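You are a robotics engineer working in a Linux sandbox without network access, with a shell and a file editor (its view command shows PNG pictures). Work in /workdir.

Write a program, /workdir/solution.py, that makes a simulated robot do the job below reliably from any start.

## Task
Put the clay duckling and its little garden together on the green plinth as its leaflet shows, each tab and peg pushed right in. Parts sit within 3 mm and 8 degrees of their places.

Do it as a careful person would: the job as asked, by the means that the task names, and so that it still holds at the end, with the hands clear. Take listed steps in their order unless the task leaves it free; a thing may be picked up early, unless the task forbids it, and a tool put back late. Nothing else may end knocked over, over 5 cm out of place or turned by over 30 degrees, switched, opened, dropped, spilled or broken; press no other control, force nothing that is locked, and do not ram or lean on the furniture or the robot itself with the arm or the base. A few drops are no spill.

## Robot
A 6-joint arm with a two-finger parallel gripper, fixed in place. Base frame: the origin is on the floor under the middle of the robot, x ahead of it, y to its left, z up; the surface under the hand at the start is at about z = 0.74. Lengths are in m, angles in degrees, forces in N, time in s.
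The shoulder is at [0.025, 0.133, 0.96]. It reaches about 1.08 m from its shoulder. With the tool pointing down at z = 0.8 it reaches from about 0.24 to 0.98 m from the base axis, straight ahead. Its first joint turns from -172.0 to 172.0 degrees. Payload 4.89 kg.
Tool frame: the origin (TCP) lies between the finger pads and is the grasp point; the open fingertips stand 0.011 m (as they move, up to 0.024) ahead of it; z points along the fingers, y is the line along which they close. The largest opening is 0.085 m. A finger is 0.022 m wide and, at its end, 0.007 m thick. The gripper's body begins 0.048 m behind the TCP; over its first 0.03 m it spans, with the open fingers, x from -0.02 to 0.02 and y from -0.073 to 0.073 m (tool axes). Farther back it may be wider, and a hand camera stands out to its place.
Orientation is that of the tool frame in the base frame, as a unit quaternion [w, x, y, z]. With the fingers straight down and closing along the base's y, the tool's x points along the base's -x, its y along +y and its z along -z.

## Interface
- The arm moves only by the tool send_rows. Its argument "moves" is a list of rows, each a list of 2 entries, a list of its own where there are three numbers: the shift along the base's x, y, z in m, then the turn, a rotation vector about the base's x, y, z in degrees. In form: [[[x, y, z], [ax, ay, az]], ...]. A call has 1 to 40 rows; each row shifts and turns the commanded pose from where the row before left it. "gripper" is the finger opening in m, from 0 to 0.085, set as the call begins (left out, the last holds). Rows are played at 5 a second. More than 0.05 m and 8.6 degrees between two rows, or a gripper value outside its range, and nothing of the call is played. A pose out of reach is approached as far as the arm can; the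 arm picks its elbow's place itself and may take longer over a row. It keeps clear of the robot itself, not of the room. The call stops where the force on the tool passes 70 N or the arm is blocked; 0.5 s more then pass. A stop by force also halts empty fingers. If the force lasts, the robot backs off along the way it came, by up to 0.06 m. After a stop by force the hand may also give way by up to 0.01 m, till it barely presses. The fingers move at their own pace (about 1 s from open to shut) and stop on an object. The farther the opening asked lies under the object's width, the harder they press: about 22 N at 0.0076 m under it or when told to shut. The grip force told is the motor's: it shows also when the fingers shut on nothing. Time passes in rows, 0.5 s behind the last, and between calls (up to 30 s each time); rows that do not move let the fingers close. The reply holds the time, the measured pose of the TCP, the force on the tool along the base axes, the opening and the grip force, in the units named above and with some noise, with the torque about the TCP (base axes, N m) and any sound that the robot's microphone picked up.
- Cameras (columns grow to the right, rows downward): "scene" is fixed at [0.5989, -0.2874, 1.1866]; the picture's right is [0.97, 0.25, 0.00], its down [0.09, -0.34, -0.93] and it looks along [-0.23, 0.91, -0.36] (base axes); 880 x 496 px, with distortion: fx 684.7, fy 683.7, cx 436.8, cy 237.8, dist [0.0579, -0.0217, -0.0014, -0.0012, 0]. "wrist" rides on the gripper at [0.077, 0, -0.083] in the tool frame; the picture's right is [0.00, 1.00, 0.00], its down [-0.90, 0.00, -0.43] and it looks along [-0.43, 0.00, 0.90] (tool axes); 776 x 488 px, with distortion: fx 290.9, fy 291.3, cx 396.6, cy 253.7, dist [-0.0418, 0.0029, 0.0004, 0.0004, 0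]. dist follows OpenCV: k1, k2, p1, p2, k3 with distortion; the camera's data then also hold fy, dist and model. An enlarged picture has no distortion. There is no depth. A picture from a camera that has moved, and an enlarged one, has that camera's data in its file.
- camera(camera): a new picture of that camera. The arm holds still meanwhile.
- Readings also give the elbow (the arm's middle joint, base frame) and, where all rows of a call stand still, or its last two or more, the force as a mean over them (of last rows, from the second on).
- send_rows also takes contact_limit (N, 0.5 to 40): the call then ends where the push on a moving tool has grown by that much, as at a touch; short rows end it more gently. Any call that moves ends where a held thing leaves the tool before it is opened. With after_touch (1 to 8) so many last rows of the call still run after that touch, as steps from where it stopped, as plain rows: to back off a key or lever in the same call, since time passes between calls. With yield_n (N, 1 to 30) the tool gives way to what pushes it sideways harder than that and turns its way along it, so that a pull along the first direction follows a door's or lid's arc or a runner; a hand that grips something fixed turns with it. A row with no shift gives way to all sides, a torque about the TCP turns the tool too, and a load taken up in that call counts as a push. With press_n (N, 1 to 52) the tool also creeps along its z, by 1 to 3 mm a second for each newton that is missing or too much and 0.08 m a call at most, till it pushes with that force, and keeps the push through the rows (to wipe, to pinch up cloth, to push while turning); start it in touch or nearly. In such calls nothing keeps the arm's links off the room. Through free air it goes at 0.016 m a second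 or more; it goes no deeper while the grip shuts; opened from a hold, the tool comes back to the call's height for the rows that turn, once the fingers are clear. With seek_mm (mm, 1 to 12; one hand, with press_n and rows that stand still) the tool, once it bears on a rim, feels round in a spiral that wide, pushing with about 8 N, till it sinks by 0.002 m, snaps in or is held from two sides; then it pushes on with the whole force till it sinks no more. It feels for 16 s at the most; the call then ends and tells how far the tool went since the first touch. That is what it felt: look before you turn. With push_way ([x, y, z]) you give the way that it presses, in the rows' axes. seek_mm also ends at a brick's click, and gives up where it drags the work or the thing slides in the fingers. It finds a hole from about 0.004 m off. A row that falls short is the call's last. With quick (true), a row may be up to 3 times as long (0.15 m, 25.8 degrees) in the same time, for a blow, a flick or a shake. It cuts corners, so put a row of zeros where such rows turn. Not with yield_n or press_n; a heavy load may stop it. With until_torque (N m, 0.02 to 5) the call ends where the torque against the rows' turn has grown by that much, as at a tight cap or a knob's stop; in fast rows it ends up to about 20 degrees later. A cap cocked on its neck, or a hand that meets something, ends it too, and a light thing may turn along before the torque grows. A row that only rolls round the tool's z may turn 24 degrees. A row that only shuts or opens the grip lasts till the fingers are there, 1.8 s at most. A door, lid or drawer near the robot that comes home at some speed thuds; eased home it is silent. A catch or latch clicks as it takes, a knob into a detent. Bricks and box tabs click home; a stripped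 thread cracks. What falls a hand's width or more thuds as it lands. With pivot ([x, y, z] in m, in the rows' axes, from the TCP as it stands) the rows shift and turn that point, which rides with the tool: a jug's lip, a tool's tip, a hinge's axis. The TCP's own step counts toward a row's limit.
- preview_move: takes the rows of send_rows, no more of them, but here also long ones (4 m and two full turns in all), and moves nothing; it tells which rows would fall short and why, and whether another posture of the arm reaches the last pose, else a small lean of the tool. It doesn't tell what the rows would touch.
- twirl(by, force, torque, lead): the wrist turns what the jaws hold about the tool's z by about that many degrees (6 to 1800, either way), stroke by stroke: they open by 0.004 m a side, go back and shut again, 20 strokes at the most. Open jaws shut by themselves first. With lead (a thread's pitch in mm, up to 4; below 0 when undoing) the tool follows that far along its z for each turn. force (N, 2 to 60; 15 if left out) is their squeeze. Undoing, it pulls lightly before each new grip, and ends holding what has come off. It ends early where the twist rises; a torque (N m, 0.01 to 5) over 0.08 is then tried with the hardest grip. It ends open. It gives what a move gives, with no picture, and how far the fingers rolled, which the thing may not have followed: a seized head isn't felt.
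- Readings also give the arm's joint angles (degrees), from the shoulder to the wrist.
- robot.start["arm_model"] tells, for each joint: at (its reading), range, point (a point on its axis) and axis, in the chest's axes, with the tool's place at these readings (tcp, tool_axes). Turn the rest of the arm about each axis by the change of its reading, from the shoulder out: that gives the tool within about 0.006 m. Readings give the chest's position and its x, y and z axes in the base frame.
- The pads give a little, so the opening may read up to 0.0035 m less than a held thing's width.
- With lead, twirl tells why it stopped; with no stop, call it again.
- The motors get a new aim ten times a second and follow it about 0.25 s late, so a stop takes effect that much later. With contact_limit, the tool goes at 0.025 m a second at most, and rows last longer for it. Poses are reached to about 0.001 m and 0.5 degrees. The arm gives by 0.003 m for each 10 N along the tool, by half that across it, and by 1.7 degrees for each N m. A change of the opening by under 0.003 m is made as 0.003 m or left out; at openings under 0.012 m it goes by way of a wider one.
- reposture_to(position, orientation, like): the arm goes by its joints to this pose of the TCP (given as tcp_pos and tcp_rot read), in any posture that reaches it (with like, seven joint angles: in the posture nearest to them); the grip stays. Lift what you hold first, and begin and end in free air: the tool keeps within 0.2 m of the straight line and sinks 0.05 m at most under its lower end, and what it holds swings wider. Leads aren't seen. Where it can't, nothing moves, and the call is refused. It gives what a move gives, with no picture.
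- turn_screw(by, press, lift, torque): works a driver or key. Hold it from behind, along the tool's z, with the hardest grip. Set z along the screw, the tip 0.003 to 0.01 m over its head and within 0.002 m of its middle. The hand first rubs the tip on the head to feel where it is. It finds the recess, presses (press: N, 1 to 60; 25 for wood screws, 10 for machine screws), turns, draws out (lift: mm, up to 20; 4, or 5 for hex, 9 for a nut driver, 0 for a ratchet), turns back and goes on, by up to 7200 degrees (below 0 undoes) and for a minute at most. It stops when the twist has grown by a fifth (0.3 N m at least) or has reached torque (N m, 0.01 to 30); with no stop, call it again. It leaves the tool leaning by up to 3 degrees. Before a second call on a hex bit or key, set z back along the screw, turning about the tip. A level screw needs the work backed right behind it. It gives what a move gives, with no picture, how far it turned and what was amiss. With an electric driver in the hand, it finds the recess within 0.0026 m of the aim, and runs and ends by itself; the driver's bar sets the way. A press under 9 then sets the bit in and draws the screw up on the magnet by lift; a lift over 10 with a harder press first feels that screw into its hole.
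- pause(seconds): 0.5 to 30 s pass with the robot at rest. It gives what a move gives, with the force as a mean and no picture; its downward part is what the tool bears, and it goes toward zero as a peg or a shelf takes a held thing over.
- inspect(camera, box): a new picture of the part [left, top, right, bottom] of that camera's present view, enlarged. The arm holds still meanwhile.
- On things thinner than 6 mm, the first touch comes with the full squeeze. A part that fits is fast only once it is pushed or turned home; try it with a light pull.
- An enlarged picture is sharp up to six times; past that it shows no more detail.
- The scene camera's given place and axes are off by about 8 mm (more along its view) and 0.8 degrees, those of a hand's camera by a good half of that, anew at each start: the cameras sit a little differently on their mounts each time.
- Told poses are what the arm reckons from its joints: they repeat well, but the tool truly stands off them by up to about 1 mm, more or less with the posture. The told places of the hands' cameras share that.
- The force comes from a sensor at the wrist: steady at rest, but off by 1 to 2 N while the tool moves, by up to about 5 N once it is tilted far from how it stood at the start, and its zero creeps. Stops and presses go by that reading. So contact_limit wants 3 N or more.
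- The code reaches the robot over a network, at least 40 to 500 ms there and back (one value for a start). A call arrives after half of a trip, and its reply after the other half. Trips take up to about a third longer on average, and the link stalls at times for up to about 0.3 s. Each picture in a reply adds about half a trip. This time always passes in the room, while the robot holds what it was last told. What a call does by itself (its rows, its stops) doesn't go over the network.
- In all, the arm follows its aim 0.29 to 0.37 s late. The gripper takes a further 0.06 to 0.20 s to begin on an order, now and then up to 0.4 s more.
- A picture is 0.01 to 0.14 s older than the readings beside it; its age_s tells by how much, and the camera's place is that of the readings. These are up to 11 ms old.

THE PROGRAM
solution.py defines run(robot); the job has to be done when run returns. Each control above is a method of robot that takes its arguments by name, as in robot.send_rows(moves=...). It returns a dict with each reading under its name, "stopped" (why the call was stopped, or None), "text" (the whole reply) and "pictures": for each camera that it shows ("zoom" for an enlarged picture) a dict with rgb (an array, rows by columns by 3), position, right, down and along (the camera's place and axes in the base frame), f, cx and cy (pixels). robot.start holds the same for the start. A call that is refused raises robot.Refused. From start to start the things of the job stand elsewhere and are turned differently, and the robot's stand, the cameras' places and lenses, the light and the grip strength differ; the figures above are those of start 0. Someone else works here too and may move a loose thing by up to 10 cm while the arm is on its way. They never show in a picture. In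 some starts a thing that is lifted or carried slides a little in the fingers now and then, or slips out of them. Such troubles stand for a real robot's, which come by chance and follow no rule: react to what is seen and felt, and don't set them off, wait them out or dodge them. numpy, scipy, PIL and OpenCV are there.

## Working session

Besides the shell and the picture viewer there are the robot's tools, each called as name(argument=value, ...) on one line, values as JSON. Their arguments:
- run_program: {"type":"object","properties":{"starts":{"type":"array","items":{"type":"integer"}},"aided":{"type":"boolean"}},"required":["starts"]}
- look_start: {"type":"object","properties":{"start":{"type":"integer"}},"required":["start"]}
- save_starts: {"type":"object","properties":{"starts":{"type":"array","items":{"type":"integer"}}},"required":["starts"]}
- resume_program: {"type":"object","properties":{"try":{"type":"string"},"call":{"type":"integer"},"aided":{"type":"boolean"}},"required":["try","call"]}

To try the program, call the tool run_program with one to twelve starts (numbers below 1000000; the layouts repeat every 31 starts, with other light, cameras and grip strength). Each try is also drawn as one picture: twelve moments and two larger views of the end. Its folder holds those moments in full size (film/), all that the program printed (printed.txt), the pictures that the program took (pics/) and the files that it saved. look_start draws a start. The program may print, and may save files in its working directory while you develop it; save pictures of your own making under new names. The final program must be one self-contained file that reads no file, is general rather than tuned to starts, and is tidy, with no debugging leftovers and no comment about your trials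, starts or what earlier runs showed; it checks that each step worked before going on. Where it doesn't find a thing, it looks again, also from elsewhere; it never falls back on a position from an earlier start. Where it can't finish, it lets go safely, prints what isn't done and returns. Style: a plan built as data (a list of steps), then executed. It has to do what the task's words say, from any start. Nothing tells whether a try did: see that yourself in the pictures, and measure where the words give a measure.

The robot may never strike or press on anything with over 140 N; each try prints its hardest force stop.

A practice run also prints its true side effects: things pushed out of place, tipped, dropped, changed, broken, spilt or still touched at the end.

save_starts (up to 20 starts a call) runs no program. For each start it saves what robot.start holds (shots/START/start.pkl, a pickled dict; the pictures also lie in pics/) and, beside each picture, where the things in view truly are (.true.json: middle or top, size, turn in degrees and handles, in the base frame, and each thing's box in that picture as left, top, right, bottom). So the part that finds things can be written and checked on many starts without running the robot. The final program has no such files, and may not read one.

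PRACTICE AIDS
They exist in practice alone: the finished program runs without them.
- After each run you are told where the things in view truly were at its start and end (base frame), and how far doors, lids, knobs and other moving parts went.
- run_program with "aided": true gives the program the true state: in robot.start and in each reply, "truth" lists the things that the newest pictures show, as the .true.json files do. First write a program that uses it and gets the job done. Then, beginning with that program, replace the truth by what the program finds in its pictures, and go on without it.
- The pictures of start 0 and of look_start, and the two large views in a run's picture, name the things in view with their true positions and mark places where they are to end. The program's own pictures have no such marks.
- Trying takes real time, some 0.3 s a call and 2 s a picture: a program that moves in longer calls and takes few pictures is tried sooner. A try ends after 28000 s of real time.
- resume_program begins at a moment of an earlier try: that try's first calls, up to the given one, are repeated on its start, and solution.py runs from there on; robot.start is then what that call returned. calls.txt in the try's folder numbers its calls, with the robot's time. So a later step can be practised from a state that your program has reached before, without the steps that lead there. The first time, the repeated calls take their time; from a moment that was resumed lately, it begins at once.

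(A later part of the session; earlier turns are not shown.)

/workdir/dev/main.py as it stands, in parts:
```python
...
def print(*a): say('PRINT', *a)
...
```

run_program(starts=[16,17,18,19,20,21,22,23,24,25,26,27], aided=false)

```text
start 16: the program ran to its end; ended at 1447 s after 736 calls; force stops 0; side effects: none; picture: runs/021_start16/film.png
truly, at the start (base frame, m): green plinth middle [0.489, 0.519, 0.802], turned -41.0 degrees; duckling foot middle [0.388, 0.418, 0.748], turned -74.0 degrees; duckling foot middle [0.276, 0.433, 0.748], turned -6.0 degrees; clay toadstool middle [0.107, 0.626, 0.762], turned 34.0 degrees; clay tulip middle [0.317, 0.735, 0.747], turned -159.0 degrees; egg ornament middle [0.363, 0.5, 0.76], turned -174.0 degrees; duckling body middle [0.405, 0.304, 0.763], turned -28.0 degrees; duckling wing middle [0.511, 0.641, 0.746], turned -14.0 degrees; duckling tail middle [0.592, 0.459, 0.746], turned 20.0 degrees; bow collar middle [0.609, 0.355, 0.745], turned -144.0 degrees; duckling head middle [0.656, 0.416, 0.758], turned 116.0 degrees; duckling beak middle [0.411, 0.81, 0.745], turned 136.0 degrees; duckling hat middle [0.488, 0.187, 0.751], turned -118.0 degrees; hat bobble middle [0.473, 0.385, 0.752], turned 138.0 degrees
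truly, at the end (base frame, m): green plinth middle [0.489, 0.519, 0.802], turned -41.0 degrees; duckling foot middle [0.483, 0.486, 0.762], turned -26.0 degrees; duckling foot middle [0.457, 0.509, 0.762], turned -57.0 degrees; clay toadstool middle [0.427, 0.534, 0.773], turned 140.0 degrees; clay tulip middle [0.56, 0.513, 0.778], turned -8.0 degrees; egg ornament middle [0.511, 0.46, 0.77], turned 109.0 degrees; duckling body middle [0.495, 0.526, 0.785], turned -42.0 degrees; duckling wing middle [0.519, 0.505, 0.801], turned 48.0 degrees; duckling wing middle [0.472, 0.548, 0.801], turned -133.0 degrees; duckling tail middle [0.514, 0.547, 0.802], turned 138.0 degrees; bow collar middle [0.494, 0.525, 0.813], turned -41.0 degrees; duckling head middle [0.495, 0.527, 0.836], turned -41.0 degrees; duckling beak middle [0.479, 0.508, 0.836], turned -41.0 degrees; duckling hat middle [0.495, 0.526, 0.865], turned -41.0 degrees; hat bobble middle [0.496, 0.527, 0.881], turned -165.0 degrees; carousel bunny middle [0.658, 0.202, 0.786], turned -45.0 degrees
left wing: the fingers missed the wing
The duckling and its garden are built.

start 17: the program ran to its end; ended at 1602 s after 723 calls; force stops 0; side effects: none; picture: runs/021_start17/film.png
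truly, at the start (base frame, m): green plinth middle [0.418, 0.51, 0.802], turned -135.0 degrees; duckling foot middle [0.296, 0.773, 0.748], turned 120.0 degrees; duckling foot middle [0.266, 0.424, 0.748], turned 2.0 degrees; clay toadstool middle [0.167, 0.789, 0.762], turned -164.0 degrees; clay tulip middle [0.262, 0.886, 0.747], turned 49.0 degrees; egg ornament middle [0.218, 0.48, 0.76], turned 79.0 degrees; duckling body middle [0.477, 0.294, 0.763], turned -118.0 degrees; duckling wing middle [0.337, 0.871, 0.747], turned 31.0 degrees; duckling wing middle [0.46, 0.679, 0.746], turned 7.0 degrees; duckling tail middle [0.578, 0.438, 0.747], turned 58.0 degrees; bow collar middle [0.556, 0.371, 0.745], turned -85.0 degrees; duckling head middle [0.631, 0.395, 0.758], turned 149.0 degrees; duckling beak middle [0.379, 0.382, 0.745], turned -160.0 degrees; duckling hat middle [0.61, 0.488, 0.751], turned -126.0 degrees; hat bobble middle [0.36, 0.699, 0.752], turned 35.0 degrees; carousel bunny middle [0.623, 0.237, 0.786], turned -45.0 degrees
truly, at the end (base frame, m): green plinth middle [0.418, 0.51, 0.802], turned -135.0 degrees; duckling foot middle [0.385, 0.517, 0.762], turned -119.0 degrees; clay tulip middle [0.407, 0.439, 0.778], turned -69.0 degrees; egg ornament middle [0.357, 0.491, 0.77], turned 70.0 degrees; duckling body middle [0.425, 0.503, 0.785], turned -135.0 degrees; duckling wing middle [0.447, 0.526, 0.801], turned 135.0 degrees; duckling wing middle [0.401, 0.48, 0.801], turned -45.0 degrees; duckling tail middle [0.444, 0.483, 0.802], turned 45.0 degrees; bow collar middle [0.423, 0.505, 0.813], turned -135.0 degrees; duckling head middle [0.425, 0.503, 0.836], turned -135.0 degrees; duckling beak middle [0.407, 0.52, 0.836],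 turned -134.0 degrees; duckling hat middle [0.425, 0.503, 0.865], turned 45.0 degrees; hat bobble middle [0.425, 0.503, 0.881], turned 100.0 degrees; slotted drying block middle [0.262, 0.653, 0.75], turned -41.0 degrees; carousel bunny middle [0.623, 0.237, 0.786], turned -45.0 degrees
hat: the hat is not where it was
hat: no hat is to be seen
The duckling and its garden are built.

start 18: the program ran to its end; ended at 1568 s after 766 calls; force stops 0; side effects: none; picture: runs/021_start18/film.png
truly, at the start (base frame, m): green plinth middle [0.45, 0.564, 0.802], turned -45.0 degrees; duckling foot middle [0.523, 0.484, 0.748], turned 123.0 degrees; duckling foot middle [0.383, 0.888, 0.748], turned 144.0 degrees; clay toadstool middle [0.124, 0.57, 0.762], turned 47.0 degrees; clay tulip middle [0.345, 0.495, 0.747], turned 87.0 degrees; egg ornament middle [0.58, 0.588, 0.76], turned -17.0 degrees; duckling body middle [0.627, 0.535, 0.763], turned 162.0 degrees; duckling wing middle [0.175, 0.593, 0.746], turned 82.0 degrees; duckling wing middle [0.287, 0.441, 0.746], turned 132.0 degrees; duckling tail middle [0.273, 0.504, 0.746], turned 170.0 degrees; bow collar middle [0.515, 0.658, 0.745], turned -110.0 degrees; duckling head middle [0.557, 0.411, 0.758], turned 47.0 degrees; duckling beak middle [0.399, 0.417, 0.745], turned 33.0 degrees; duckling hat middle [0.618, 0.378, 0.751], turned -114.0 degrees; hat bobble middle [0.18, 0.764, 0.752], turned 20.0 degrees; carousel bunny middle [0.623, 0.237, 0.786], turned -45.0 degrees
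truly, at the end (base frame, m): green plinth middle [0.451, 0.564, 0.802], turned -45.0 degrees; duckling foot middle [0.418, 0.556, 0.762], turned -61.0 degrees; duckling foot middle [0.443, 0.531, 0.762], turned -29.0 degrees; clay toadstool middle [0.39, 0.582, 0.773], turned 69.0 degrees; clay tulip middle [0.522, 0.552, 0.778], turned -110.0 degrees; egg ornament middle [0.469, 0.503, 0.77], turned 92.0 degrees; duckling body middle [0.458, 0.57, 0.785], turned -47.0 degrees; duckling wing middle [0.435, 0.594, 0.801], turned 43.0 degrees; duckling wing middle [0.48, 0.547, 0.801], turned 45.0 degrees; duckling tail middle [0.478, 0.589, 0.802], turned 133.0 degrees; bow collar middle [0.456, 0.568, 0.813], turned -45.0 degrees; duckling head middle [0.458, 0.571, 0.836], turned -45.0 degrees; duckling beak middle [0.44, 0.554, 0.836], turned -46.0 degrees; duckling hat middle [0.457, 0.571, 0.865], turned -43.0 degrees; hat bobble middle [0.457, 0.57, 0.881], turned 9.0 degrees; slotted drying block middle [0.263, 0.673, 0.75], turned -45.0 degrees
toadstool: no toadstool is to be seen
left wing: the arm was stopped (stopped in row 1: the held thing left the tool)
head: the arm was stopped (stopped in row 6: the held thing left the tool)
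The duckling and its garden are built.

start 19: the program ran to its end; ended at 1360 s after 703 calls; force stops 0; side effects: none; picture: runs/021_start19/film.png
truly, at the start (base frame, m): green plinth middle [0.053, -0.7, 0.802], turned -7.0 degrees; duckling foot middle [0.175, -0.607, 0.748], turned 70.0 degrees; duckling foot middle [0.413, -0.858, 0.748], turned 85.0 degrees; clay toadstool middle [0.22, -0.522, 0.762], turned 107.0 degrees; clay tulip middle [0.131, -0.526, 0.747], turned 70.0 degrees; egg ornament middle [0.166, -0.717, 0.76], turned 17.0 degrees; duckling body middle [0.043, -0.827, 0.763], turned 49.0 degrees; duckling wing middle [0.311, -0.559, 0.747], turned 154.0 degrees; duckling wing middle [0.436, -0.683, 0.746], turned -3.0 degrees; duckling tail middle [0.217, -0.86, 0.746], turned -155.0 degrees; bow collar middle [-0.101, -0.66, 0.745], turned -152.0 degrees; duckling head middle [-0.174, -0.779, 0.758], turned -41.0 degrees; duckling beak middle [0.422, -0.756, 0.745], turned 39.0 degrees; duckling hat middle [-0.173, -0.634, 0.751], turned -169.0 degrees; hat bobble middle [0.16, -0.837, 0.752], turned 126.0 degrees; carousel bunny middle [-0.273, -0.608, 0.786], turned 180.0 degrees
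truly, at the end (base frame, m): green plinth middle [0.053, -0.7, 0.802], turned -7.0 degrees; duckling foot middle [-0.031, -0.497, 0.748], turned 92.0 degrees; duckling foot middle [0.413, -0.858, 0.748], turned 85.0 degrees; clay toadstool middle [0.22, -0.522, 0.762], turned 107.0 degrees; clay tulip middle [0.131, -0.526, 0.747], turned 70.0 degrees; egg ornament middle [0.166, -0.717, 0.76], turned 17.0 degrees; duckling body middle [0.043, -0.827, 0.763], turned 49.0 degrees; duckling wing middle [0.311, -0.559, 0.747], turned 154.0 degrees; duckling wing middle [0.436, -0.683, 0.746], turned -3.0 degrees; duckling tail middle [0.217, -0.86, 0.746], turned -155.0 degrees; bow collar middle [-0.101, -0.66, 0.745], turned -152.0 degrees; duckling head middle [-0.174, -0.779, 0.758], turned -41.0 degrees; duckling beak middle [0.422, -0.756, 0.745], turned 39.0 degrees; duckling hat middle [-0.173, -0.634, 0.751], turned -169.0 degrees; hat bobble middle [0.16, -0.837, 0.752], turned 126.0 degrees; slotted drying block middle [0.29, -0.662, 0.75], turned -180.0 degrees
left foot: the arm was stopped (stopped in row 6: the held thing left the tool)
left foot: the fingers missed the foot
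left foot: the fingers missed the foot
left foot: the fingers missed the foot
left foot: the fingers missed the foot
left foot: the fingers missed the foot
left foot: the fingers missed the foot
left foot: the fingers missed the foot
left foot: the fingers missed the foot
Not done: left foot, right foot, toadstool, tulip, egg, body, tail, right wing, left wing, collar, head, beak, hat, bobble.

start 20: the program ran to its end; ended at 1640 s after 797 calls; force stops 0; side effects: none; picture: runs/021_start20/film.png
truly, at the start (base frame, m): green plinth middle [0.521, 0.564, 0.802], turned -45.0 degrees; duckling foot middle [0.438, 0.881, 0.748], turned -38.0 degrees; duckling foot middle [0.21, 0.501, 0.748], turned -152.0 degrees; clay toadstool middle [0.398, 0.542, 0.762], turned 123.0 degrees; clay tulip middle [0.287, 0.49, 0.747], turned 66.0 degrees; egg ornament middle [0.467, 0.428, 0.76], turned 140.0 degrees; duckling body middle [0.645, 0.599, 0.763], turned -29.0 degrees; duckling wing middle [0.182, 0.681, 0.746], turned 14.0 degrees; duckling wing middle [0.275, 0.795, 0.746], turned -176.0 degrees; duckling tail middle [0.702, 0.549, 0.746], turned -160.0 degrees; bow collar middle [0.413, 0.377, 0.745], turned -29.0 degrees; duckling head middle [0.44, 0.502, 0.758], turned 42.0 degrees; duckling beak middle [0.211, 0.733, 0.745], turned 150.0 degrees; duckling hat middle [0.571, 0.357, 0.751], turned -97.0 degrees; hat bobble middle [0.543, 0.704, 0.752], turned 110.0 degrees
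truly, at the end (base frame, m): green plinth middle [0.521, 0.564, 0.802], turned -45.0 degrees; duckling foot middle [0.489, 0.556, 0.762], turned -60.0 degrees; duckling foot middle [0.514, 0.531, 0.762], turned -30.0 degrees; clay toadstool middle [0.461, 0.582, 0.773], turned 124.0 degrees; clay tulip middle [0.592, 0.552, 0.778], turned -110.0 degrees; egg ornament middle [0.54, 0.503, 0.77], turned 164.0 degrees; duckling body middle [0.529, 0.571, 0.785], turned -48.0 degrees; duckling wing middle [0.507, 0.595, 0.801], turned -140.0 degrees; duckling wing middle [0.551, 0.547, 0.801], turned 45.0 degrees; duckling tail middle [0.549, 0.589, 0.802], turned 132.0 degrees; bow collar middle [0.526, 0.569, 0.813], turned -46.0 degrees; duckling head middle [0.528, 0.571, 0.836], turned -46.0 degrees; duckling beak middle [0.51, 0.553, 0.836], turned -46.0 degrees; duckling hat middle [0.528, 0.571, 0.865], turned 135.0 degrees; hat bobble middle [0.529, 0.57, 0.881], turned 178.0 degrees; carousel bunny middle [0.693, 0.237, 0.786], turned -45.0 degrees
right wing: the fingers missed the wing
left wing: the fingers missed the wing
The duckling and its garden are built.

start 21: the program ran to its end; ended at 1741 s after 865 calls; force stops 0; side effects: none; picture: runs/021_start21/film.png
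truly, at the start (base frame, m): green plinth middle [0.711, 0.182, 0.802], turned -90.0 degrees; duckling foot middle [0.543, 0.056, 0.748], turned -127.0 degrees; duckling foot middle [0.57, 0.135, 0.748], turned -166.0 degrees; clay toadstool middle [0.785, 0.346, 0.762], turned 85.0 degrees; clay tulip middle [0.946, 0.503, 0.747], turned -95.0 degrees; egg ornament middle [0.512, 0.295, 0.76], turned -154.0 degrees; duckling body middle [0.784, -0.04, 0.763], turned -179.0 degrees; duckling wing middle [0.594, 0.554, 0.747], turned 108.0 degrees; duckling wing middle [0.701, 0.032, 0.746], turned -99.0 degrees; duckling tail middle [0.85, 0.543, 0.746], turned -82.0 degrees; bow collar middle [0.566, 0.224, 0.745], turned 145.0 degrees; duckling head middle [0.817, 0.096, 0.758], turned 160.0 degrees; duckling beak middle [0.629, 0.023, 0.745], turned -107.0 degrees; duckling hat middle [0.629, -0.048, 0.751], turned 6.0 degrees; hat bobble middle [0.799, 0.158, 0.752], turned -160.0 degrees
truly, at the end (base frame, m): green plinth middle [0.711, 0.182, 0.802], turned -90.0 degrees; duckling foot middle [0.682, 0.2, 0.762], turned -106.0 degrees; duckling foot middle [0.682, 0.164, 0.762], turned -74.0 degrees; clay toadstool middle [0.681, 0.237, 0.773], turned -137.0 degrees; clay tulip middle [0.752, 0.124, 0.778], turned -127.0 degrees; egg ornament middle [0.681, 0.126, 0.77], turned 75.0 degrees; duckling body middle [0.721, 0.182, 0.785], turned -91.0 degrees; duckling wing middle [0.721, 0.214, 0.801], turned 179.0 degrees; duckling wing middle [0.72, 0.149, 0.801], turned -1.0 degrees; duckling tail middle [0.748, 0.181, 0.802], turned -91.0 degrees; bow collar middle [0.718, 0.182, 0.813], turned -89.0 degrees; duckling head middle [0.721, 0.182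, 0.836], turned -89.0 degrees; duckling beak middle [0.696, 0.182, 0.836], turned -90.0 degrees; duckling hat middle [0.721, 0.182, 0.865], turned 90.0 degrees; hat bobble middle [0.721, 0.182, 0.881], turned 169.0 degrees; slotted drying block middle [0.66, 0.383, 0.75], turned -91.0 degrees
toadstool: no toadstool is to be seen
toadstool: the fingers missed the toadstool
toadstool: the fingers missed the toadstool
toadstool: the fingers missed the toadstool
toadstool: the fingers missed the toadstool
toadstool: the fingers missed the toadstool
left wing: the fingers missed the wing
The duckling and its garden are built.

start 22: the program ran to its end; ended at 1580 s after 797 calls; force stops 0; side effects: none; picture: runs/021_start22/film.png
truly, at the start (base frame, m): green plinth middle [0.357, 0.554, 0.802], turned 43.0 degrees; duckling foot middle [0.233, 0.398, 0.748], turned -4.0 degrees; duckling foot middle [0.231, 0.88, 0.748], turned -69.0 degrees; clay toadstool middle [0.264, 0.73, 0.762], turned -48.0 degrees; clay tulip middle [0.306, 0.836, 0.747], turned -127.0 degrees; egg ornament middle [0.503, 0.514, 0.76], turned 97.0 degrees; duckling body middle [0.61, 0.406, 0.763], turned 140.0 degrees; duckling wing middle [0.112, 0.612, 0.746], turned 82.0 degrees; duckling wing middle [0.121, 0.75, 0.746], turned 133.0 degrees; duckling tail middle [0.074, 0.487, 0.746], turned 0.0 degrees; bow collar middle [0.519, 0.435, 0.745], turned -147.0 degrees; duckling head middle [0.435, 0.355, 0.758], turned 14.0 degrees; duckling beak middle [0.372, 0.339, 0.745], turned -32.0 degrees; duckling hat middle [0.197, 0.477, 0.751], turned -142.0 degrees; hat bobble middle [0.103, 0.791, 0.752], turned 51.0 degrees; slotted drying block middle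 [0.192, 0.673, 0.75], turned -45.0 degrees
truly, at the end (base frame, m): green plinth middle [0.357, 0.554, 0.802], turned 43.0 degrees; duckling foot middle [0.364, 0.522, 0.762], turned 27.0 degrees; duckling foot middle [0.389, 0.546, 0.762], turned 59.0 degrees; clay toadstool middle [0.337, 0.494, 0.773], turned 151.0 degrees; clay tulip middle [0.37, 0.625, 0.778], turned -125.0 degrees; egg ornament middle [0.418, 0.571, 0.77], turned -173.0 degrees; duckling body middle [0.35, 0.562, 0.785], turned 43.0 degrees; duckling wing middle [0.326, 0.541, 0.801], turned -51.0 degrees; duckling wing middle [0.374, 0.583, 0.801], turned 133.0 degrees; duckling tail middle [0.332, 0.582, 0.802], turned -137.0 degrees; bow collar middle [0.352, 0.56, 0.813], turned 43.0 degrees; duckling head middle [0.35, 0.562, 0.836], turned 43.0 degrees; duckling beak middle [0.367, 0.543, 0.836], turned 42.0 degrees; duckling hat middle [0.35, 0.561, 0.865], turned 43.0 degrees; hat bobble middle [0.35, 0.561, 0.881], turned -95.0 degrees; carousel bunny middle [0.552, 0.237, 0.786], turned -45.0 degrees
right wing: the arm was stopped (stopped in row 4: the held thing left the tool)
The duckling and its garden are built.

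start 23: the program ran to its end; ended at 1601 s after 734 calls; force stops 0; side effects: none; picture: runs/021_start23/film.png
truly, at the start (base frame, m): green plinth middle [0.479, 0.439, 0.802], turned -44.0 degrees; duckling foot middle [0.274, 0.431, 0.748], turned -58.0 degrees; duckling foot middle [0.217, 0.405, 0.748], turned -116.0 degrees; clay toadstool middle [0.542, 0.526, 0.762], turned -176.0 degrees; clay tulip middle [0.413, 0.783, 0.747], turned 100.0 degrees; egg ornament middle [0.437, 0.356, 0.76], turned 42.0 degrees; duckling body middle [0.519, 0.242, 0.763], turned -35.0 degrees; duckling wing middle [0.484, 0.561, 0.746], turned 169.0 degrees; duckling wing middle [0.416, 0.277, 0.746], turned -100.0 degrees; duckling tail middle [0.112, 0.529, 0.746], turned 171.0 degrees; bow collar middle [0.344, 0.327, 0.745], turned 11.0 degrees; duckling head middle [0.716, 0.353, 0.758], turned 159.0 degrees; duckling beak middle [0.613, 0.322, 0.745], turned -26.0 degrees; duckling hat middle [0.667, 0.447, 0.751], turned -143.0 degrees; hat bobble middle [0.531, 0.31, 0.752], turned -107.0 degrees; duckling leaflet middle [0.669, 0.64, 0.873], turned -45.0 degrees
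truly, at the end (base frame, m): green plinth middle [0.479, 0.439, 0.802], turned -45.0 degrees; duckling foot middle [0.472, 0.406, 0.762], turned -28.0 degrees; duckling foot middle [0.446, 0.431, 0.762], turned -61.0 degrees; clay toadstool middle [0.418, 0.457, 0.773], turned 158.0 degrees; clay tulip middle [0.55, 0.428, 0.778], turned -126.0 degrees; egg ornament middle [0.498, 0.378, 0.77], turned 103.0 degrees; duckling body middle [0.486, 0.446, 0.785], turned -45.0 degrees; duckling wing middle [0.508, 0.423, 0.801], turned 45.0 degrees; duckling wing middle [0.463, 0.469, 0.801], turned -134.0 degrees; duckling tail middle [0.505, 0.466, 0.802], turned 135.0 degrees; bow collar middle [0.484, 0.445, 0.813], turned -45.0 degrees; duckling head middle [0.486, 0.446, 0.836], turned -45.0 degrees; duckling beak middle [0.468, 0.429, 0.836], turned -45.0 degrees; duckling hat middle [0.486, 0.446, 0.865], turned 136.0 degrees; hat bobble middle [0.486, 0.446, 0.881], turned 100.0 degrees; carousel bunny middle [0.658, 0.131, 0.786], turned -45.0 degrees
The duckling and its garden are built.

start 24: the program ran to its end; ended at 2554 s after 1136 calls; force stops 0; side effects: none; picture: runs/021_start24/film.png
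truly, at the start (base frame, m): green plinth middle [0.586, 0.582, 0.802], turned -52.0 degrees; duckling foot middle [0.295, 0.785, 0.748], turned -120.0 degrees; duckling foot middle [0.395, 0.841, 0.748], turned -120.0 degrees; clay toadstool middle [0.501, 0.775, 0.762], turned 153.0 degrees; clay tulip middle [0.633, 0.714, 0.747], turned 179.0 degrees; egg ornament middle [0.449, 0.535, 0.76], turned -45.0 degrees; duckling body middle [0.582, 0.415, 0.763], turned 59.0 degrees; duckling wing middle [0.437, 0.899, 0.746], turned -88.0 degrees; duckling wing middle [0.307, 0.624, 0.746], turned 83.0 degrees; duckling tail middle [0.72, 0.537, 0.746], turned -35.0 degrees; bow collar middle [0.397, 0.605, 0.745], turned -120.0 degrees; duckling head middle [0.722, 0.671, 0.758], turned -126.0 degrees; duckling beak middle [0.829, 0.482, 0.745], turned -180.0 degrees; duckling hat middle [0.762, 0.442, 0.751], turned 86.0 degrees; hat bobble middle [0.499, 0.916, 0.752], turned 57.0 degrees; slotted drying block middle [0.44, 0.709, 0.75], turned -45.0 degrees
truly, at the end (base frame, m): green plinth middle [0.586, 0.582, 0.802], turned -53.0 degrees; duckling foot middle [0.574, 0.551, 0.762], turned -36.0 degrees; duckling foot middle [0.553, 0.579, 0.762], turned -68.0 degrees; clay toadstool middle [0.528, 0.609, 0.773], turned -107.0 degrees; clay tulip middle [0.655, 0.562, 0.778], turned -117.0 degrees; egg ornament middle [0.597, 0.52, 0.77], turned -66.0 degrees; duckling body middle [0.594, 0.588, 0.785], turned -54.0 degrees; duckling wing middle [0.574, 0.614, 0.802], turned -141.0 degrees; duckling wing middle [0.613, 0.562, 0.801], turned -144.0 degrees; duckling tail middle [0.617, 0.604, 0.802], turned 124.0 degrees; bow collar middle [0.592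, 0.587, 0.813], turned -53.0 degrees; duckling head middle [0.594, 0.589, 0.836], turned -53.0 degrees; duckling beak middle [0.574, 0.574, 0.836], turned -53.0 degrees; duckling hat middle [0.594, 0.589, 0.865], turned 127.0 degrees; hat bobble middle [0.594, 0.589, 0.881], turned 145.0 degrees; carousel bunny middle [0.8, 0.272, 0.786], turned -45.0 degrees
left foot: the fingers missed the foot
right foot: the fingers missed the foot
right foot: the fingers missed the foot
right foot: the arm was stopped (stopped in row 3: the held thing left the tool)
right foot: the fingers missed the foot
right foot: the arm was stopped (stopped in row 1: the held thing left the tool)
right wing: the fingers missed the wing
right wing: the arm was stopped (stopped in row 10: the held thing left the tool)
right wing: the fingers missed the wing
right wing: the fingers missed the wing
right wing: the fingers missed the wing
left wing: the arm was stopped (stopped in row 3: the held thing left the tool)
hat: the hat is not where it was
The duckling and its garden are built.

start 25: the program ran to its end; ended at 1438 s after 679 calls; force stops 0; side effects: none; picture: runs/021_start25/film.png
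truly, at the start (base frame, m): green plinth middle [0.395, 0.46, 0.802], turned 59.0 degrees; duckling foot middle [0.139, 0.684, 0.748], turned 151.0 degrees; duckling foot middle [0.116, 0.465, 0.748], turned -31.0 degrees; clay toadstool middle [0.446, 0.842, 0.749], turned -128.0 degrees; clay tulip middle [0.48, 0.595, 0.747], turned 158.0 degrees; egg ornament middle [0.213, 0.776, 0.76], turned -163.0 degrees; duckling body middle [0.613, 0.318, 0.763], turned -15.0 degrees; duckling wing middle [0.15, 0.412, 0.747], turned 68.0 degrees; duckling wing middle [0.232, 0.342, 0.747], turned -130.0 degrees; duckling tail middle [0.161, 0.553, 0.746], turned 44.0 degrees; bow collar middle [0.511, 0.593, 0.745], turned 27.0 degrees; duckling head middle [0.504, 0.338, 0.758], turned 122.0 degrees; duckling beak middle [0.196, 0.731, 0.745], turned -55.0 degrees; duckling hat middle [0.527, 0.417, 0.751], turned 48.0 degrees; hat bobble middle [0.249, 0.803, 0.752], turned -44.0 degrees; carousel bunny middle [0.623, 0.167, 0.786], turned -45.0 degrees
truly, at the end (base frame, m): green plinth middle [0.395, 0.46, 0.802], turned 59.0 degrees; duckling foot middle [0.429, 0.461, 0.762], turned 75.0 degrees; duckling foot middle [0.411, 0.43, 0.762], turned 43.0 degrees; clay toadstool middle [0.392, 0.397, 0.773], turned -174.0 degrees; clay tulip middle [0.389, 0.531, 0.778], turned -104.0 degrees; egg ornament middle [0.45, 0.492, 0.77], turned -176.0 degrees; duckling body middle [0.387, 0.465, 0.785], turned 60.0 degrees; duckling wing middle [0.371, 0.437, 0.801], turned -30.0 degrees; duckling wing middle [0.404, 0.493, 0.801], turned 150.0 degrees; duckling tail middle [0.363, 0.479, 0.802], turned -120.0 degrees; bow collar middle [0.39, 0.464, 0.813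], turned 59.0 degrees; duckling head middle [0.387, 0.466, 0.836], turned 59.0 degrees; duckling beak middle [0.408, 0.453, 0.836], turned 58.0 degrees; duckling hat middle [0.387, 0.465, 0.865], turned -121.0 degrees; hat bobble middle [0.388, 0.466, 0.881], turned 174.0 degrees; slotted drying block middle [0.263, 0.603, 0.75], turned -45.0 degrees
The duckling and its garden are built.

start 26: the program ran to its end; ended at 1350 s after 763 calls; force stops 0; side effects: none; picture: runs/021_start26/film.png
truly, at the start (base frame, m): green plinth middle [0.473, 0.599, 0.802], turned -47.0 degrees; duckling foot middle [0.252, 0.844, 0.748], turned -118.0 degrees; duckling foot middle [0.328, 0.415, 0.748], turned 29.0 degrees; clay toadstool middle [0.208, 0.559, 0.762], turned -85.0 degrees; clay tulip middle [0.512, 0.717, 0.747], turned 134.0 degrees; egg ornament middle [0.349, 0.576, 0.76], turned -159.0 degrees; duckling body middle [0.623, 0.526, 0.763], turned -55.0 degrees; duckling wing middle [0.466, 0.799, 0.746], turned 47.0 degrees; duckling wing middle [0.586, 0.658, 0.746], turned 78.0 degrees; duckling tail middle [0.446, 0.364, 0.746], turned 150.0 degrees; bow collar middle [0.735, 0.459, 0.745], turned -94.0 degrees; duckling head middle [0.669, 0.59, 0.758], turned -124.0 degrees; duckling beak middle [0.463, 0.468, 0.745], turned 26.0 degrees; duckling hat middle [0.545, 0.48, 0.751], turned 14.0 degrees; hat bobble middle [0.4, 0.477, 0.752], turned -36.0 degrees; slotted drying block middle [0.298, 0.709, 0.75], turned -45.0 degrees
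truly, at the end (base frame, m): green plinth middle [0.473, 0.599, 0.802], turned -47.0 degrees; duckling foot middle [0.464, 0.567, 0.762], turned -31.0 degrees; duckling foot middle [0.44, 0.593, 0.762], turned -64.0 degrees; clay toadstool middle [0.413, 0.62, 0.773], turned 148.0 degrees; clay tulip middle [0.543, 0.585, 0.778], turned 44.0 degrees; egg ornament middle [0.489, 0.538, 0.77], turned 98.0 degrees; duckling body middle [0.48, 0.606, 0.785], turned -47.0 degrees; duckling wing middle [0.502, 0.582, 0.801], turned 43.0 degrees; duckling wing middle [0.457, 0.63, 0.802], turned -137.0 degrees; duckling tail middle [0.501, 0.624, 0.802], turned 133.0 degrees; bow collar middle [0.479, 0.605, 0.813], turned -48.0 degrees; duckling head middle [0.481, 0.606, 0.836], turned -47.0 degrees; duckling beak middle [0.462, 0.589, 0.836], turned -47.0 degrees; duckling hat middle [0.48, 0.606, 0.865], turned -47.0 degrees; hat bobble middle [0.48, 0.606, 0.881], turned 29.0 degrees; carousel bunny middle [0.658, 0.272, 0.786], turned -45.0 degrees
tulip: the arm was stopped (stopped in row 15: the arm was blocked)
left wing: the fingers missed the wing
The duckling and its garden are built.

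start 27: the program ran to its end; ended at 1741 s after 947 calls; force stops 0; side effects: none; picture: runs/021_start27/film.png
truly, at the start (base frame, m): green plinth middle [0.522, 0.508, 0.802], turned -45.0 degrees; duckling foot middle [0.397, 0.487, 0.748], turned 100.0 degrees; duckling foot middle [0.591, 0.411, 0.748], turned -171.0 degrees; clay toadstool middle [0.162, 0.502, 0.762], turned 89.0 degrees; clay tulip middle [0.629, 0.555, 0.747], turned -88.0 degrees; egg ornament middle [0.462, 0.85, 0.76], turned 142.0 degrees; duckling body middle [0.698, 0.4, 0.763], turned 29.0 degrees; duckling wing middle [0.385, 0.649, 0.746], turned 54.0 degrees; duckling wing middle [0.329, 0.426, 0.746], turned 41.0 degrees; duckling tail middle [0.58, 0.609, 0.746], turned -26.0 degrees; bow collar middle [0.688, 0.272, 0.745], turned -45.0 degrees; duckling head middle [0.491, 0.291, 0.758], turned 98.0 degrees; duckling beak middle [0.302, 0.488, 0.745], turned -27.0 degrees; duckling hat middle [0.466, 0.405, 0.751], turned -126.0 degrees; hat bobble middle [0.61, 0.349, 0.752], turned -54.0 degrees
truly, at the end (base frame, m): green plinth middle [0.522, 0.508, 0.802], turned -45.0 degrees; duckling foot middle [0.515, 0.475, 0.762], turned -29.0 degrees; duckling foot middle [0.489, 0.5, 0.762], turned -62.0 degrees; clay toadstool middle [0.461, 0.526, 0.773], turned 0.0 degrees; clay tulip middle [0.593, 0.497, 0.778], turned -164.0 degrees; egg ornament middle [0.54, 0.447, 0.77], turned -74.0 degrees; duckling body middle [0.529, 0.515, 0.785], turned -47.0 degrees; duckling wing middle [0.551, 0.491, 0.801], turned 43.0 degrees; duckling wing middle [0.507, 0.539, 0.801], turned -137.0 degrees; duckling tail middle [0.549, 0.534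, 0.802], turned 133.0 degrees; bow collar middle [0.527, 0.513, 0.813], turned -45.0 degrees; duckling head middle [0.529, 0.515, 0.836], turned -45.0 degrees; duckling beak middle [0.511, 0.498, 0.836], turned -46.0 degrees; duckling hat middle [0.529, 0.515, 0.865], turned 135.0 degrees; hat bobble middle [0.529, 0.515, 0.881], turned 57.0 degrees; carousel bunny middle [0.693, 0.166, 0.786], turned -45.0 degrees
body: the arm was stopped (stopped in row 5: the held thing left the tool)
right wing: the fingers missed the wing
right wing: the arm was stopped (stopped in row 7: the held thing left the tool)
right wing: the fingers missed the wing
left wing: the arm was stopped (stopped in row 25: the held thing left the tool)
The duckling and its garden are built.
```

```bash
cd /workdir && ls runs/021_start19 runs/021_start19/film; ls runs/021_start19/pics | wc -l; cat runs/021_start19/printed.txt | tail -5; head -c 600 runs/021_start19/calls.txt; grep -n "blocked" runs/021_start26/calls.txt | cut -c1-300; cat /tmp/fin.py
```

```text
runs/021_start19:
calls.txt
film
film.png
pics
printed.txt
solution.py

runs/021_start19/film:
00_0s.png
01_57s.png
02_118s.png
03_166s.png
04_233s.png
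05_322s.png
06_454s.png
07_632s.png
08_877s.png
09_1028s.png
10_1202s.png
11_1360s.png
272
left foot: the fingers missed the foot
left foot: the fingers missed the foot
left foot: the fingers missed the foot
left foot: the fingers missed the foot
Not done: left foot, right foot, toadstool, tulip, egg, body, tail, right wing, left wing, collar, head, beak, hat, bobble.
1 0.1 s inspect
2 0.4 s inspect
3 3.6 s send_rows
4 3.8 s inspect
5 7.2 s send_rows
6 7.4 s inspect
7 10.6 s send_rows
8 10.8 s inspect
9 13.5 s send_rows
10 13.6 s inspect
11 17.5 s send_rows
12 17.7 s inspect
13 21.4 s send_rows
14 21.5 s inspect
15 24.8 s send_rows
16 25.0 s inspect
17 41.6 s send_rows
18 41.8 s inspect
19 46.1 s send_rows
20 46.3 s inspect
21 51.4 s send_rows
22 51.6 s inspect
23 55.9 s send_rows
24 56.1 s inspect
25 57.4 s inspect
26 57.7 s inspect
27 74.3 s send_rows
28 74.5 s inspect
29 78.3 s send_rows
30 78.4 s inspect
31 90.2 s send_rows
32 90.3 s inspect
33 93.5 s simport sys,glob,re; sys.path.insert(0,'/workdir/dev')
from tools import *
import numpy as np
def wrap(a,p): return (a+p/2)%p-p/2
for d in sys.argv[1:]:
    last={}
    for r in records(d):
        if r[0] not in('state',) and isinstance(r[2],dict) and r[2].get('truth'):
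            t=r[2]['truth']
            if len([x for x in t if 'duckling' in x['name']])>=9: last=t
    pl=[x for x in last if 'plinth' in x['name']][0]['yaw']
    out=[]
    for x in last:
        n=x['name'].split()[-1]
        if n in('body','collar','head','hat'): out.append(f"{n} {wrap(x['yaw']-pl,180):.0f}/{x['tilt']}")
        if n in('wing','tail','beak'):
            y=wrap(x['yaw']-pl,90); t=x['tilt']-{'wing':60,'tail':55,'beak':71.5}[n]
            out.append(f"{n} {y:.0f}/{t:.0f}={np.hypot(y,t):.1f}")
        if n=='foot': out.append(f"f {abs(wrap(x['yaw']-pl,360))-16:.0f}/{x['tilt']}")
        if n in('toadstool','tulip','ornament','bobble'): out.append(f"{n[:3]} {x['tilt']}")
    print(d,' '.join(out))
```

View /workdir/runs/021_start19/film.png

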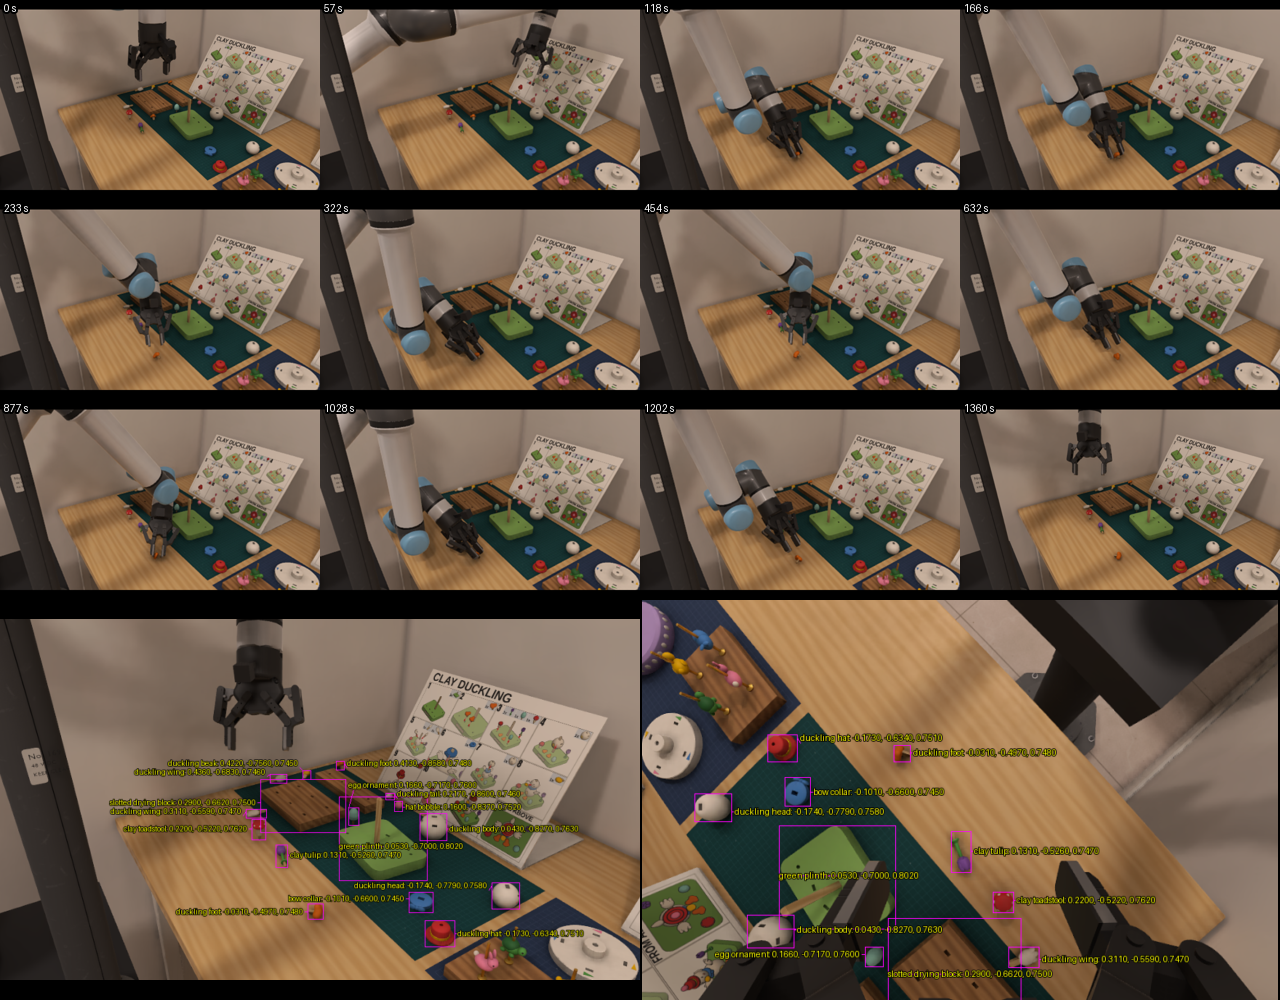

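View /workdir/runs/021_start17/film.png

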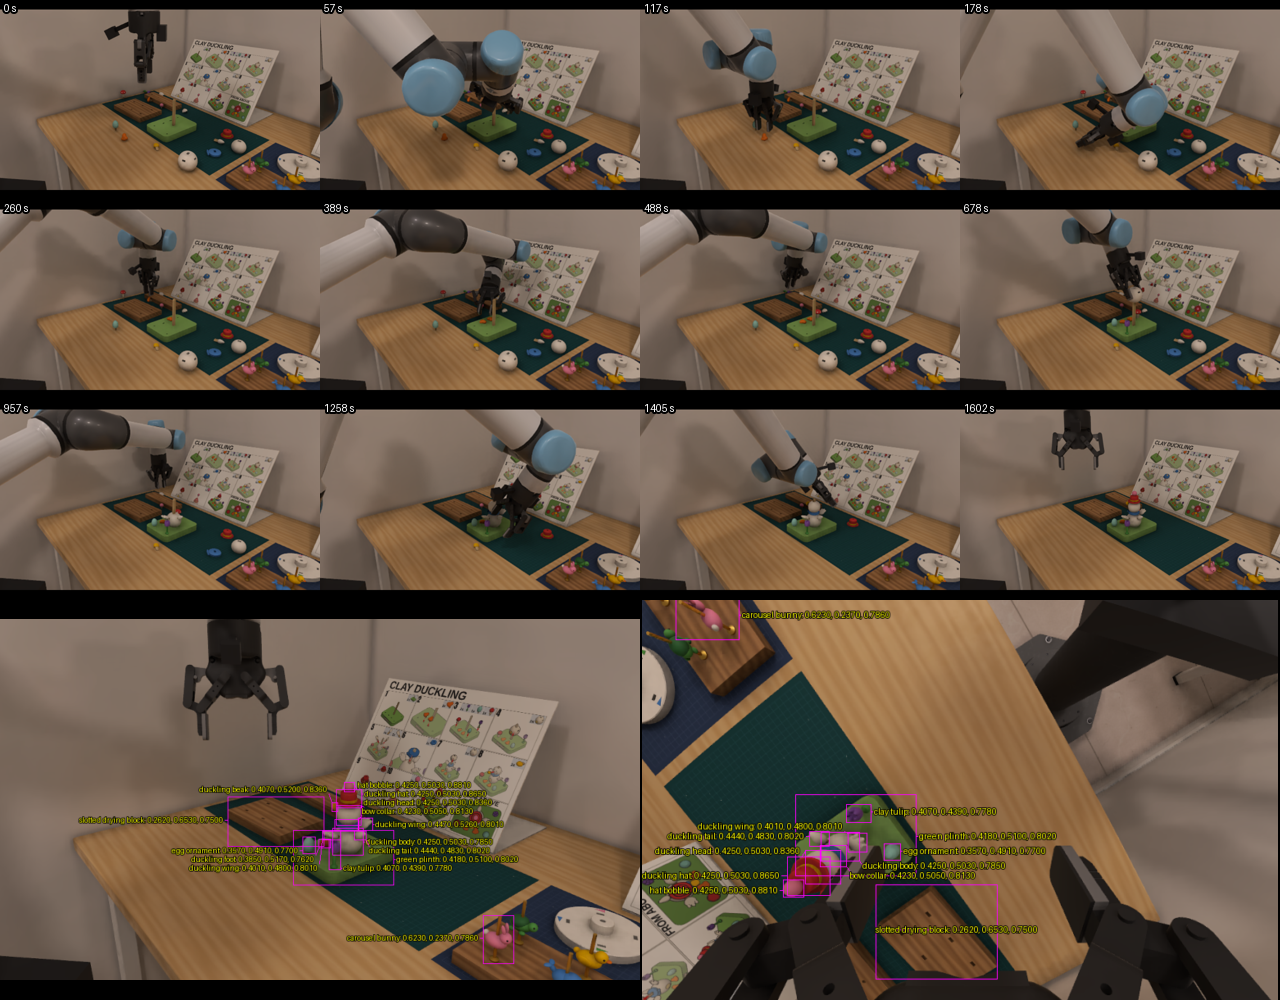

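```bash
cd /workdir && python3 - <<'EOF'
import glob
from PIL import Image
fs=sorted(glob.glob('runs/021_start17/pics/*.png'))[-4:]
print(fs)
ims=[Image.open(f).convert('RGB').resize((700,440)) for f in fs]
W=Image.new('RGB',(1400,880))
for k,i in enumerate(ims): W.paste(i,((k%2)*700,(k//2)*440))
W.save('/tmp/a.png')
EOF
ls dev; grep -ln "preview_move" dev/*.py /tmp/*.py old/*/*.py runs/*/solution.py 2>/dev/null | head; ls shots | tr '\n' ' '
```

```text
['runs/021_start17/pics/770_zoom.png', 'runs/021_start17/pics/772_zoom.png', 'runs/021_start17/pics/774_zoom.png', 'runs/021_start17/pics/776_zoom.png']
base0.py
build.py
cfg.py
ed.py
exp_base.py
exp_wing.py
fit_beak.pkl
fit_bobble.pkl
fit_body.pkl
fit_collar.pkl
fit_egg.pkl
fit_foot.pkl
fit_hat.pkl
fit_head.pkl
fit_tail.pkl
fit_toadstool.pkl
fit_tulip.pkl
fit_wing.pkl
fitparts.py
fitplinth.py
fling.py
harness.py
kin0.py
lg.py
main.py
mat0.pkl
mock.py
mount0.pkl
near.py
params.py
params2.py
refit.py
replay.py
rr.py
scene0.pkl
scene1.pkl
scene10.pkl
scene11.pkl
scene12.pkl
scene13.pkl
scene14.pkl
scene15.pkl
scene2.pkl
scene3.pkl
scene4.pkl
scene5.pkl
scene6.pkl
scene7.pkl
scene8.pkl
scene9.pkl
scenes.py
show.py
takes.py
tools.py
/tmp/exp.py
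runs/014_start1/solution.py
runs/014_start9/solution.py
0 1 10 11 12 13 14 15 2 3 4 5 6 7 8 9 
```

View /tmp/a.png

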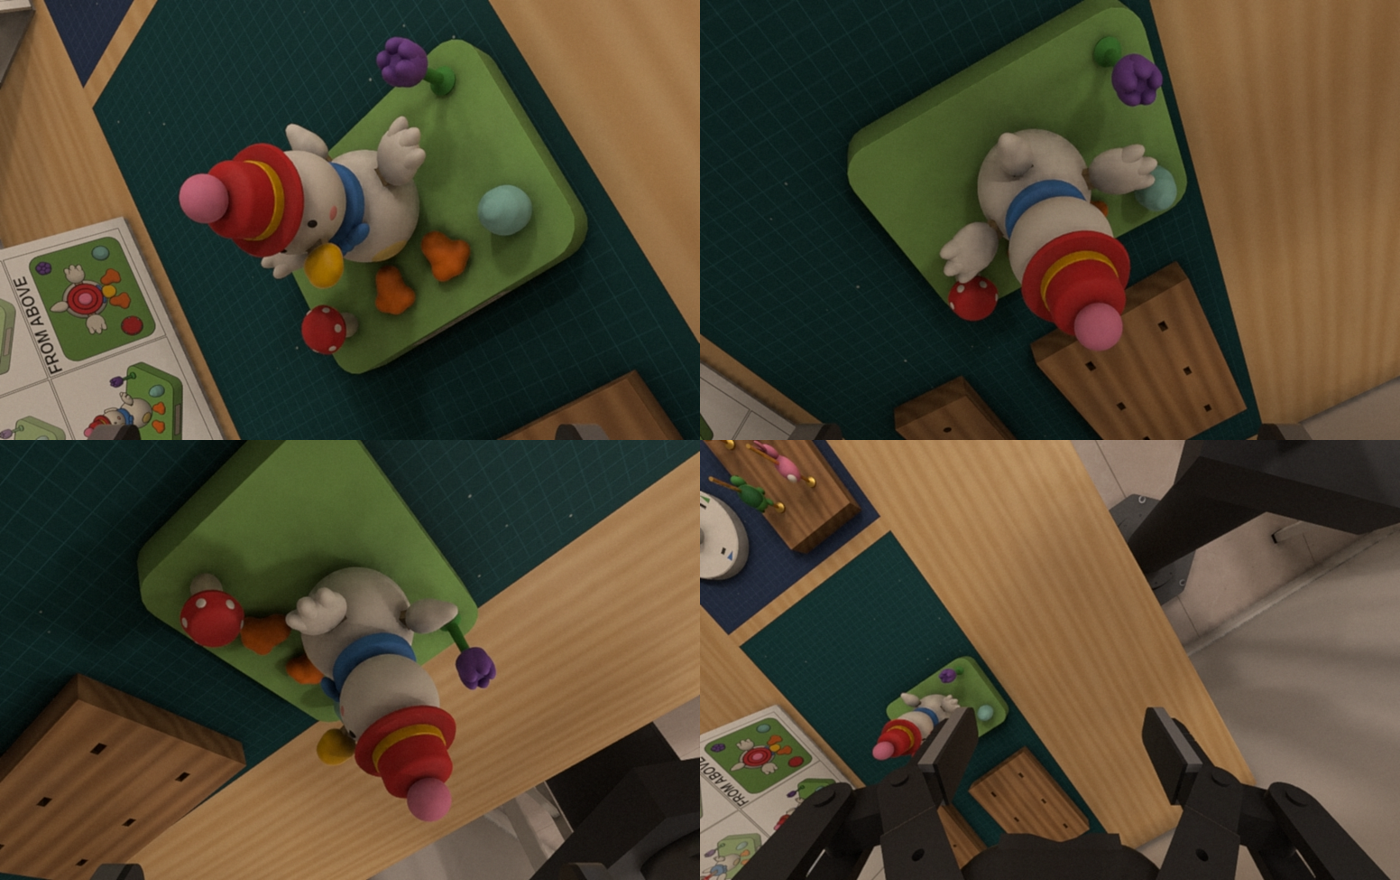

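save_starts(starts=[19,21,50])

```text
shots/19: start.pkl, pics/000_scene.true.json, pics/000_wrist.true.json
shots/21: start.pkl, pics/000_scene.true.json, pics/000_wrist.true.json
shots/50: start.pkl, pics/000_scene.true.json, pics/000_wrist.true.json
```

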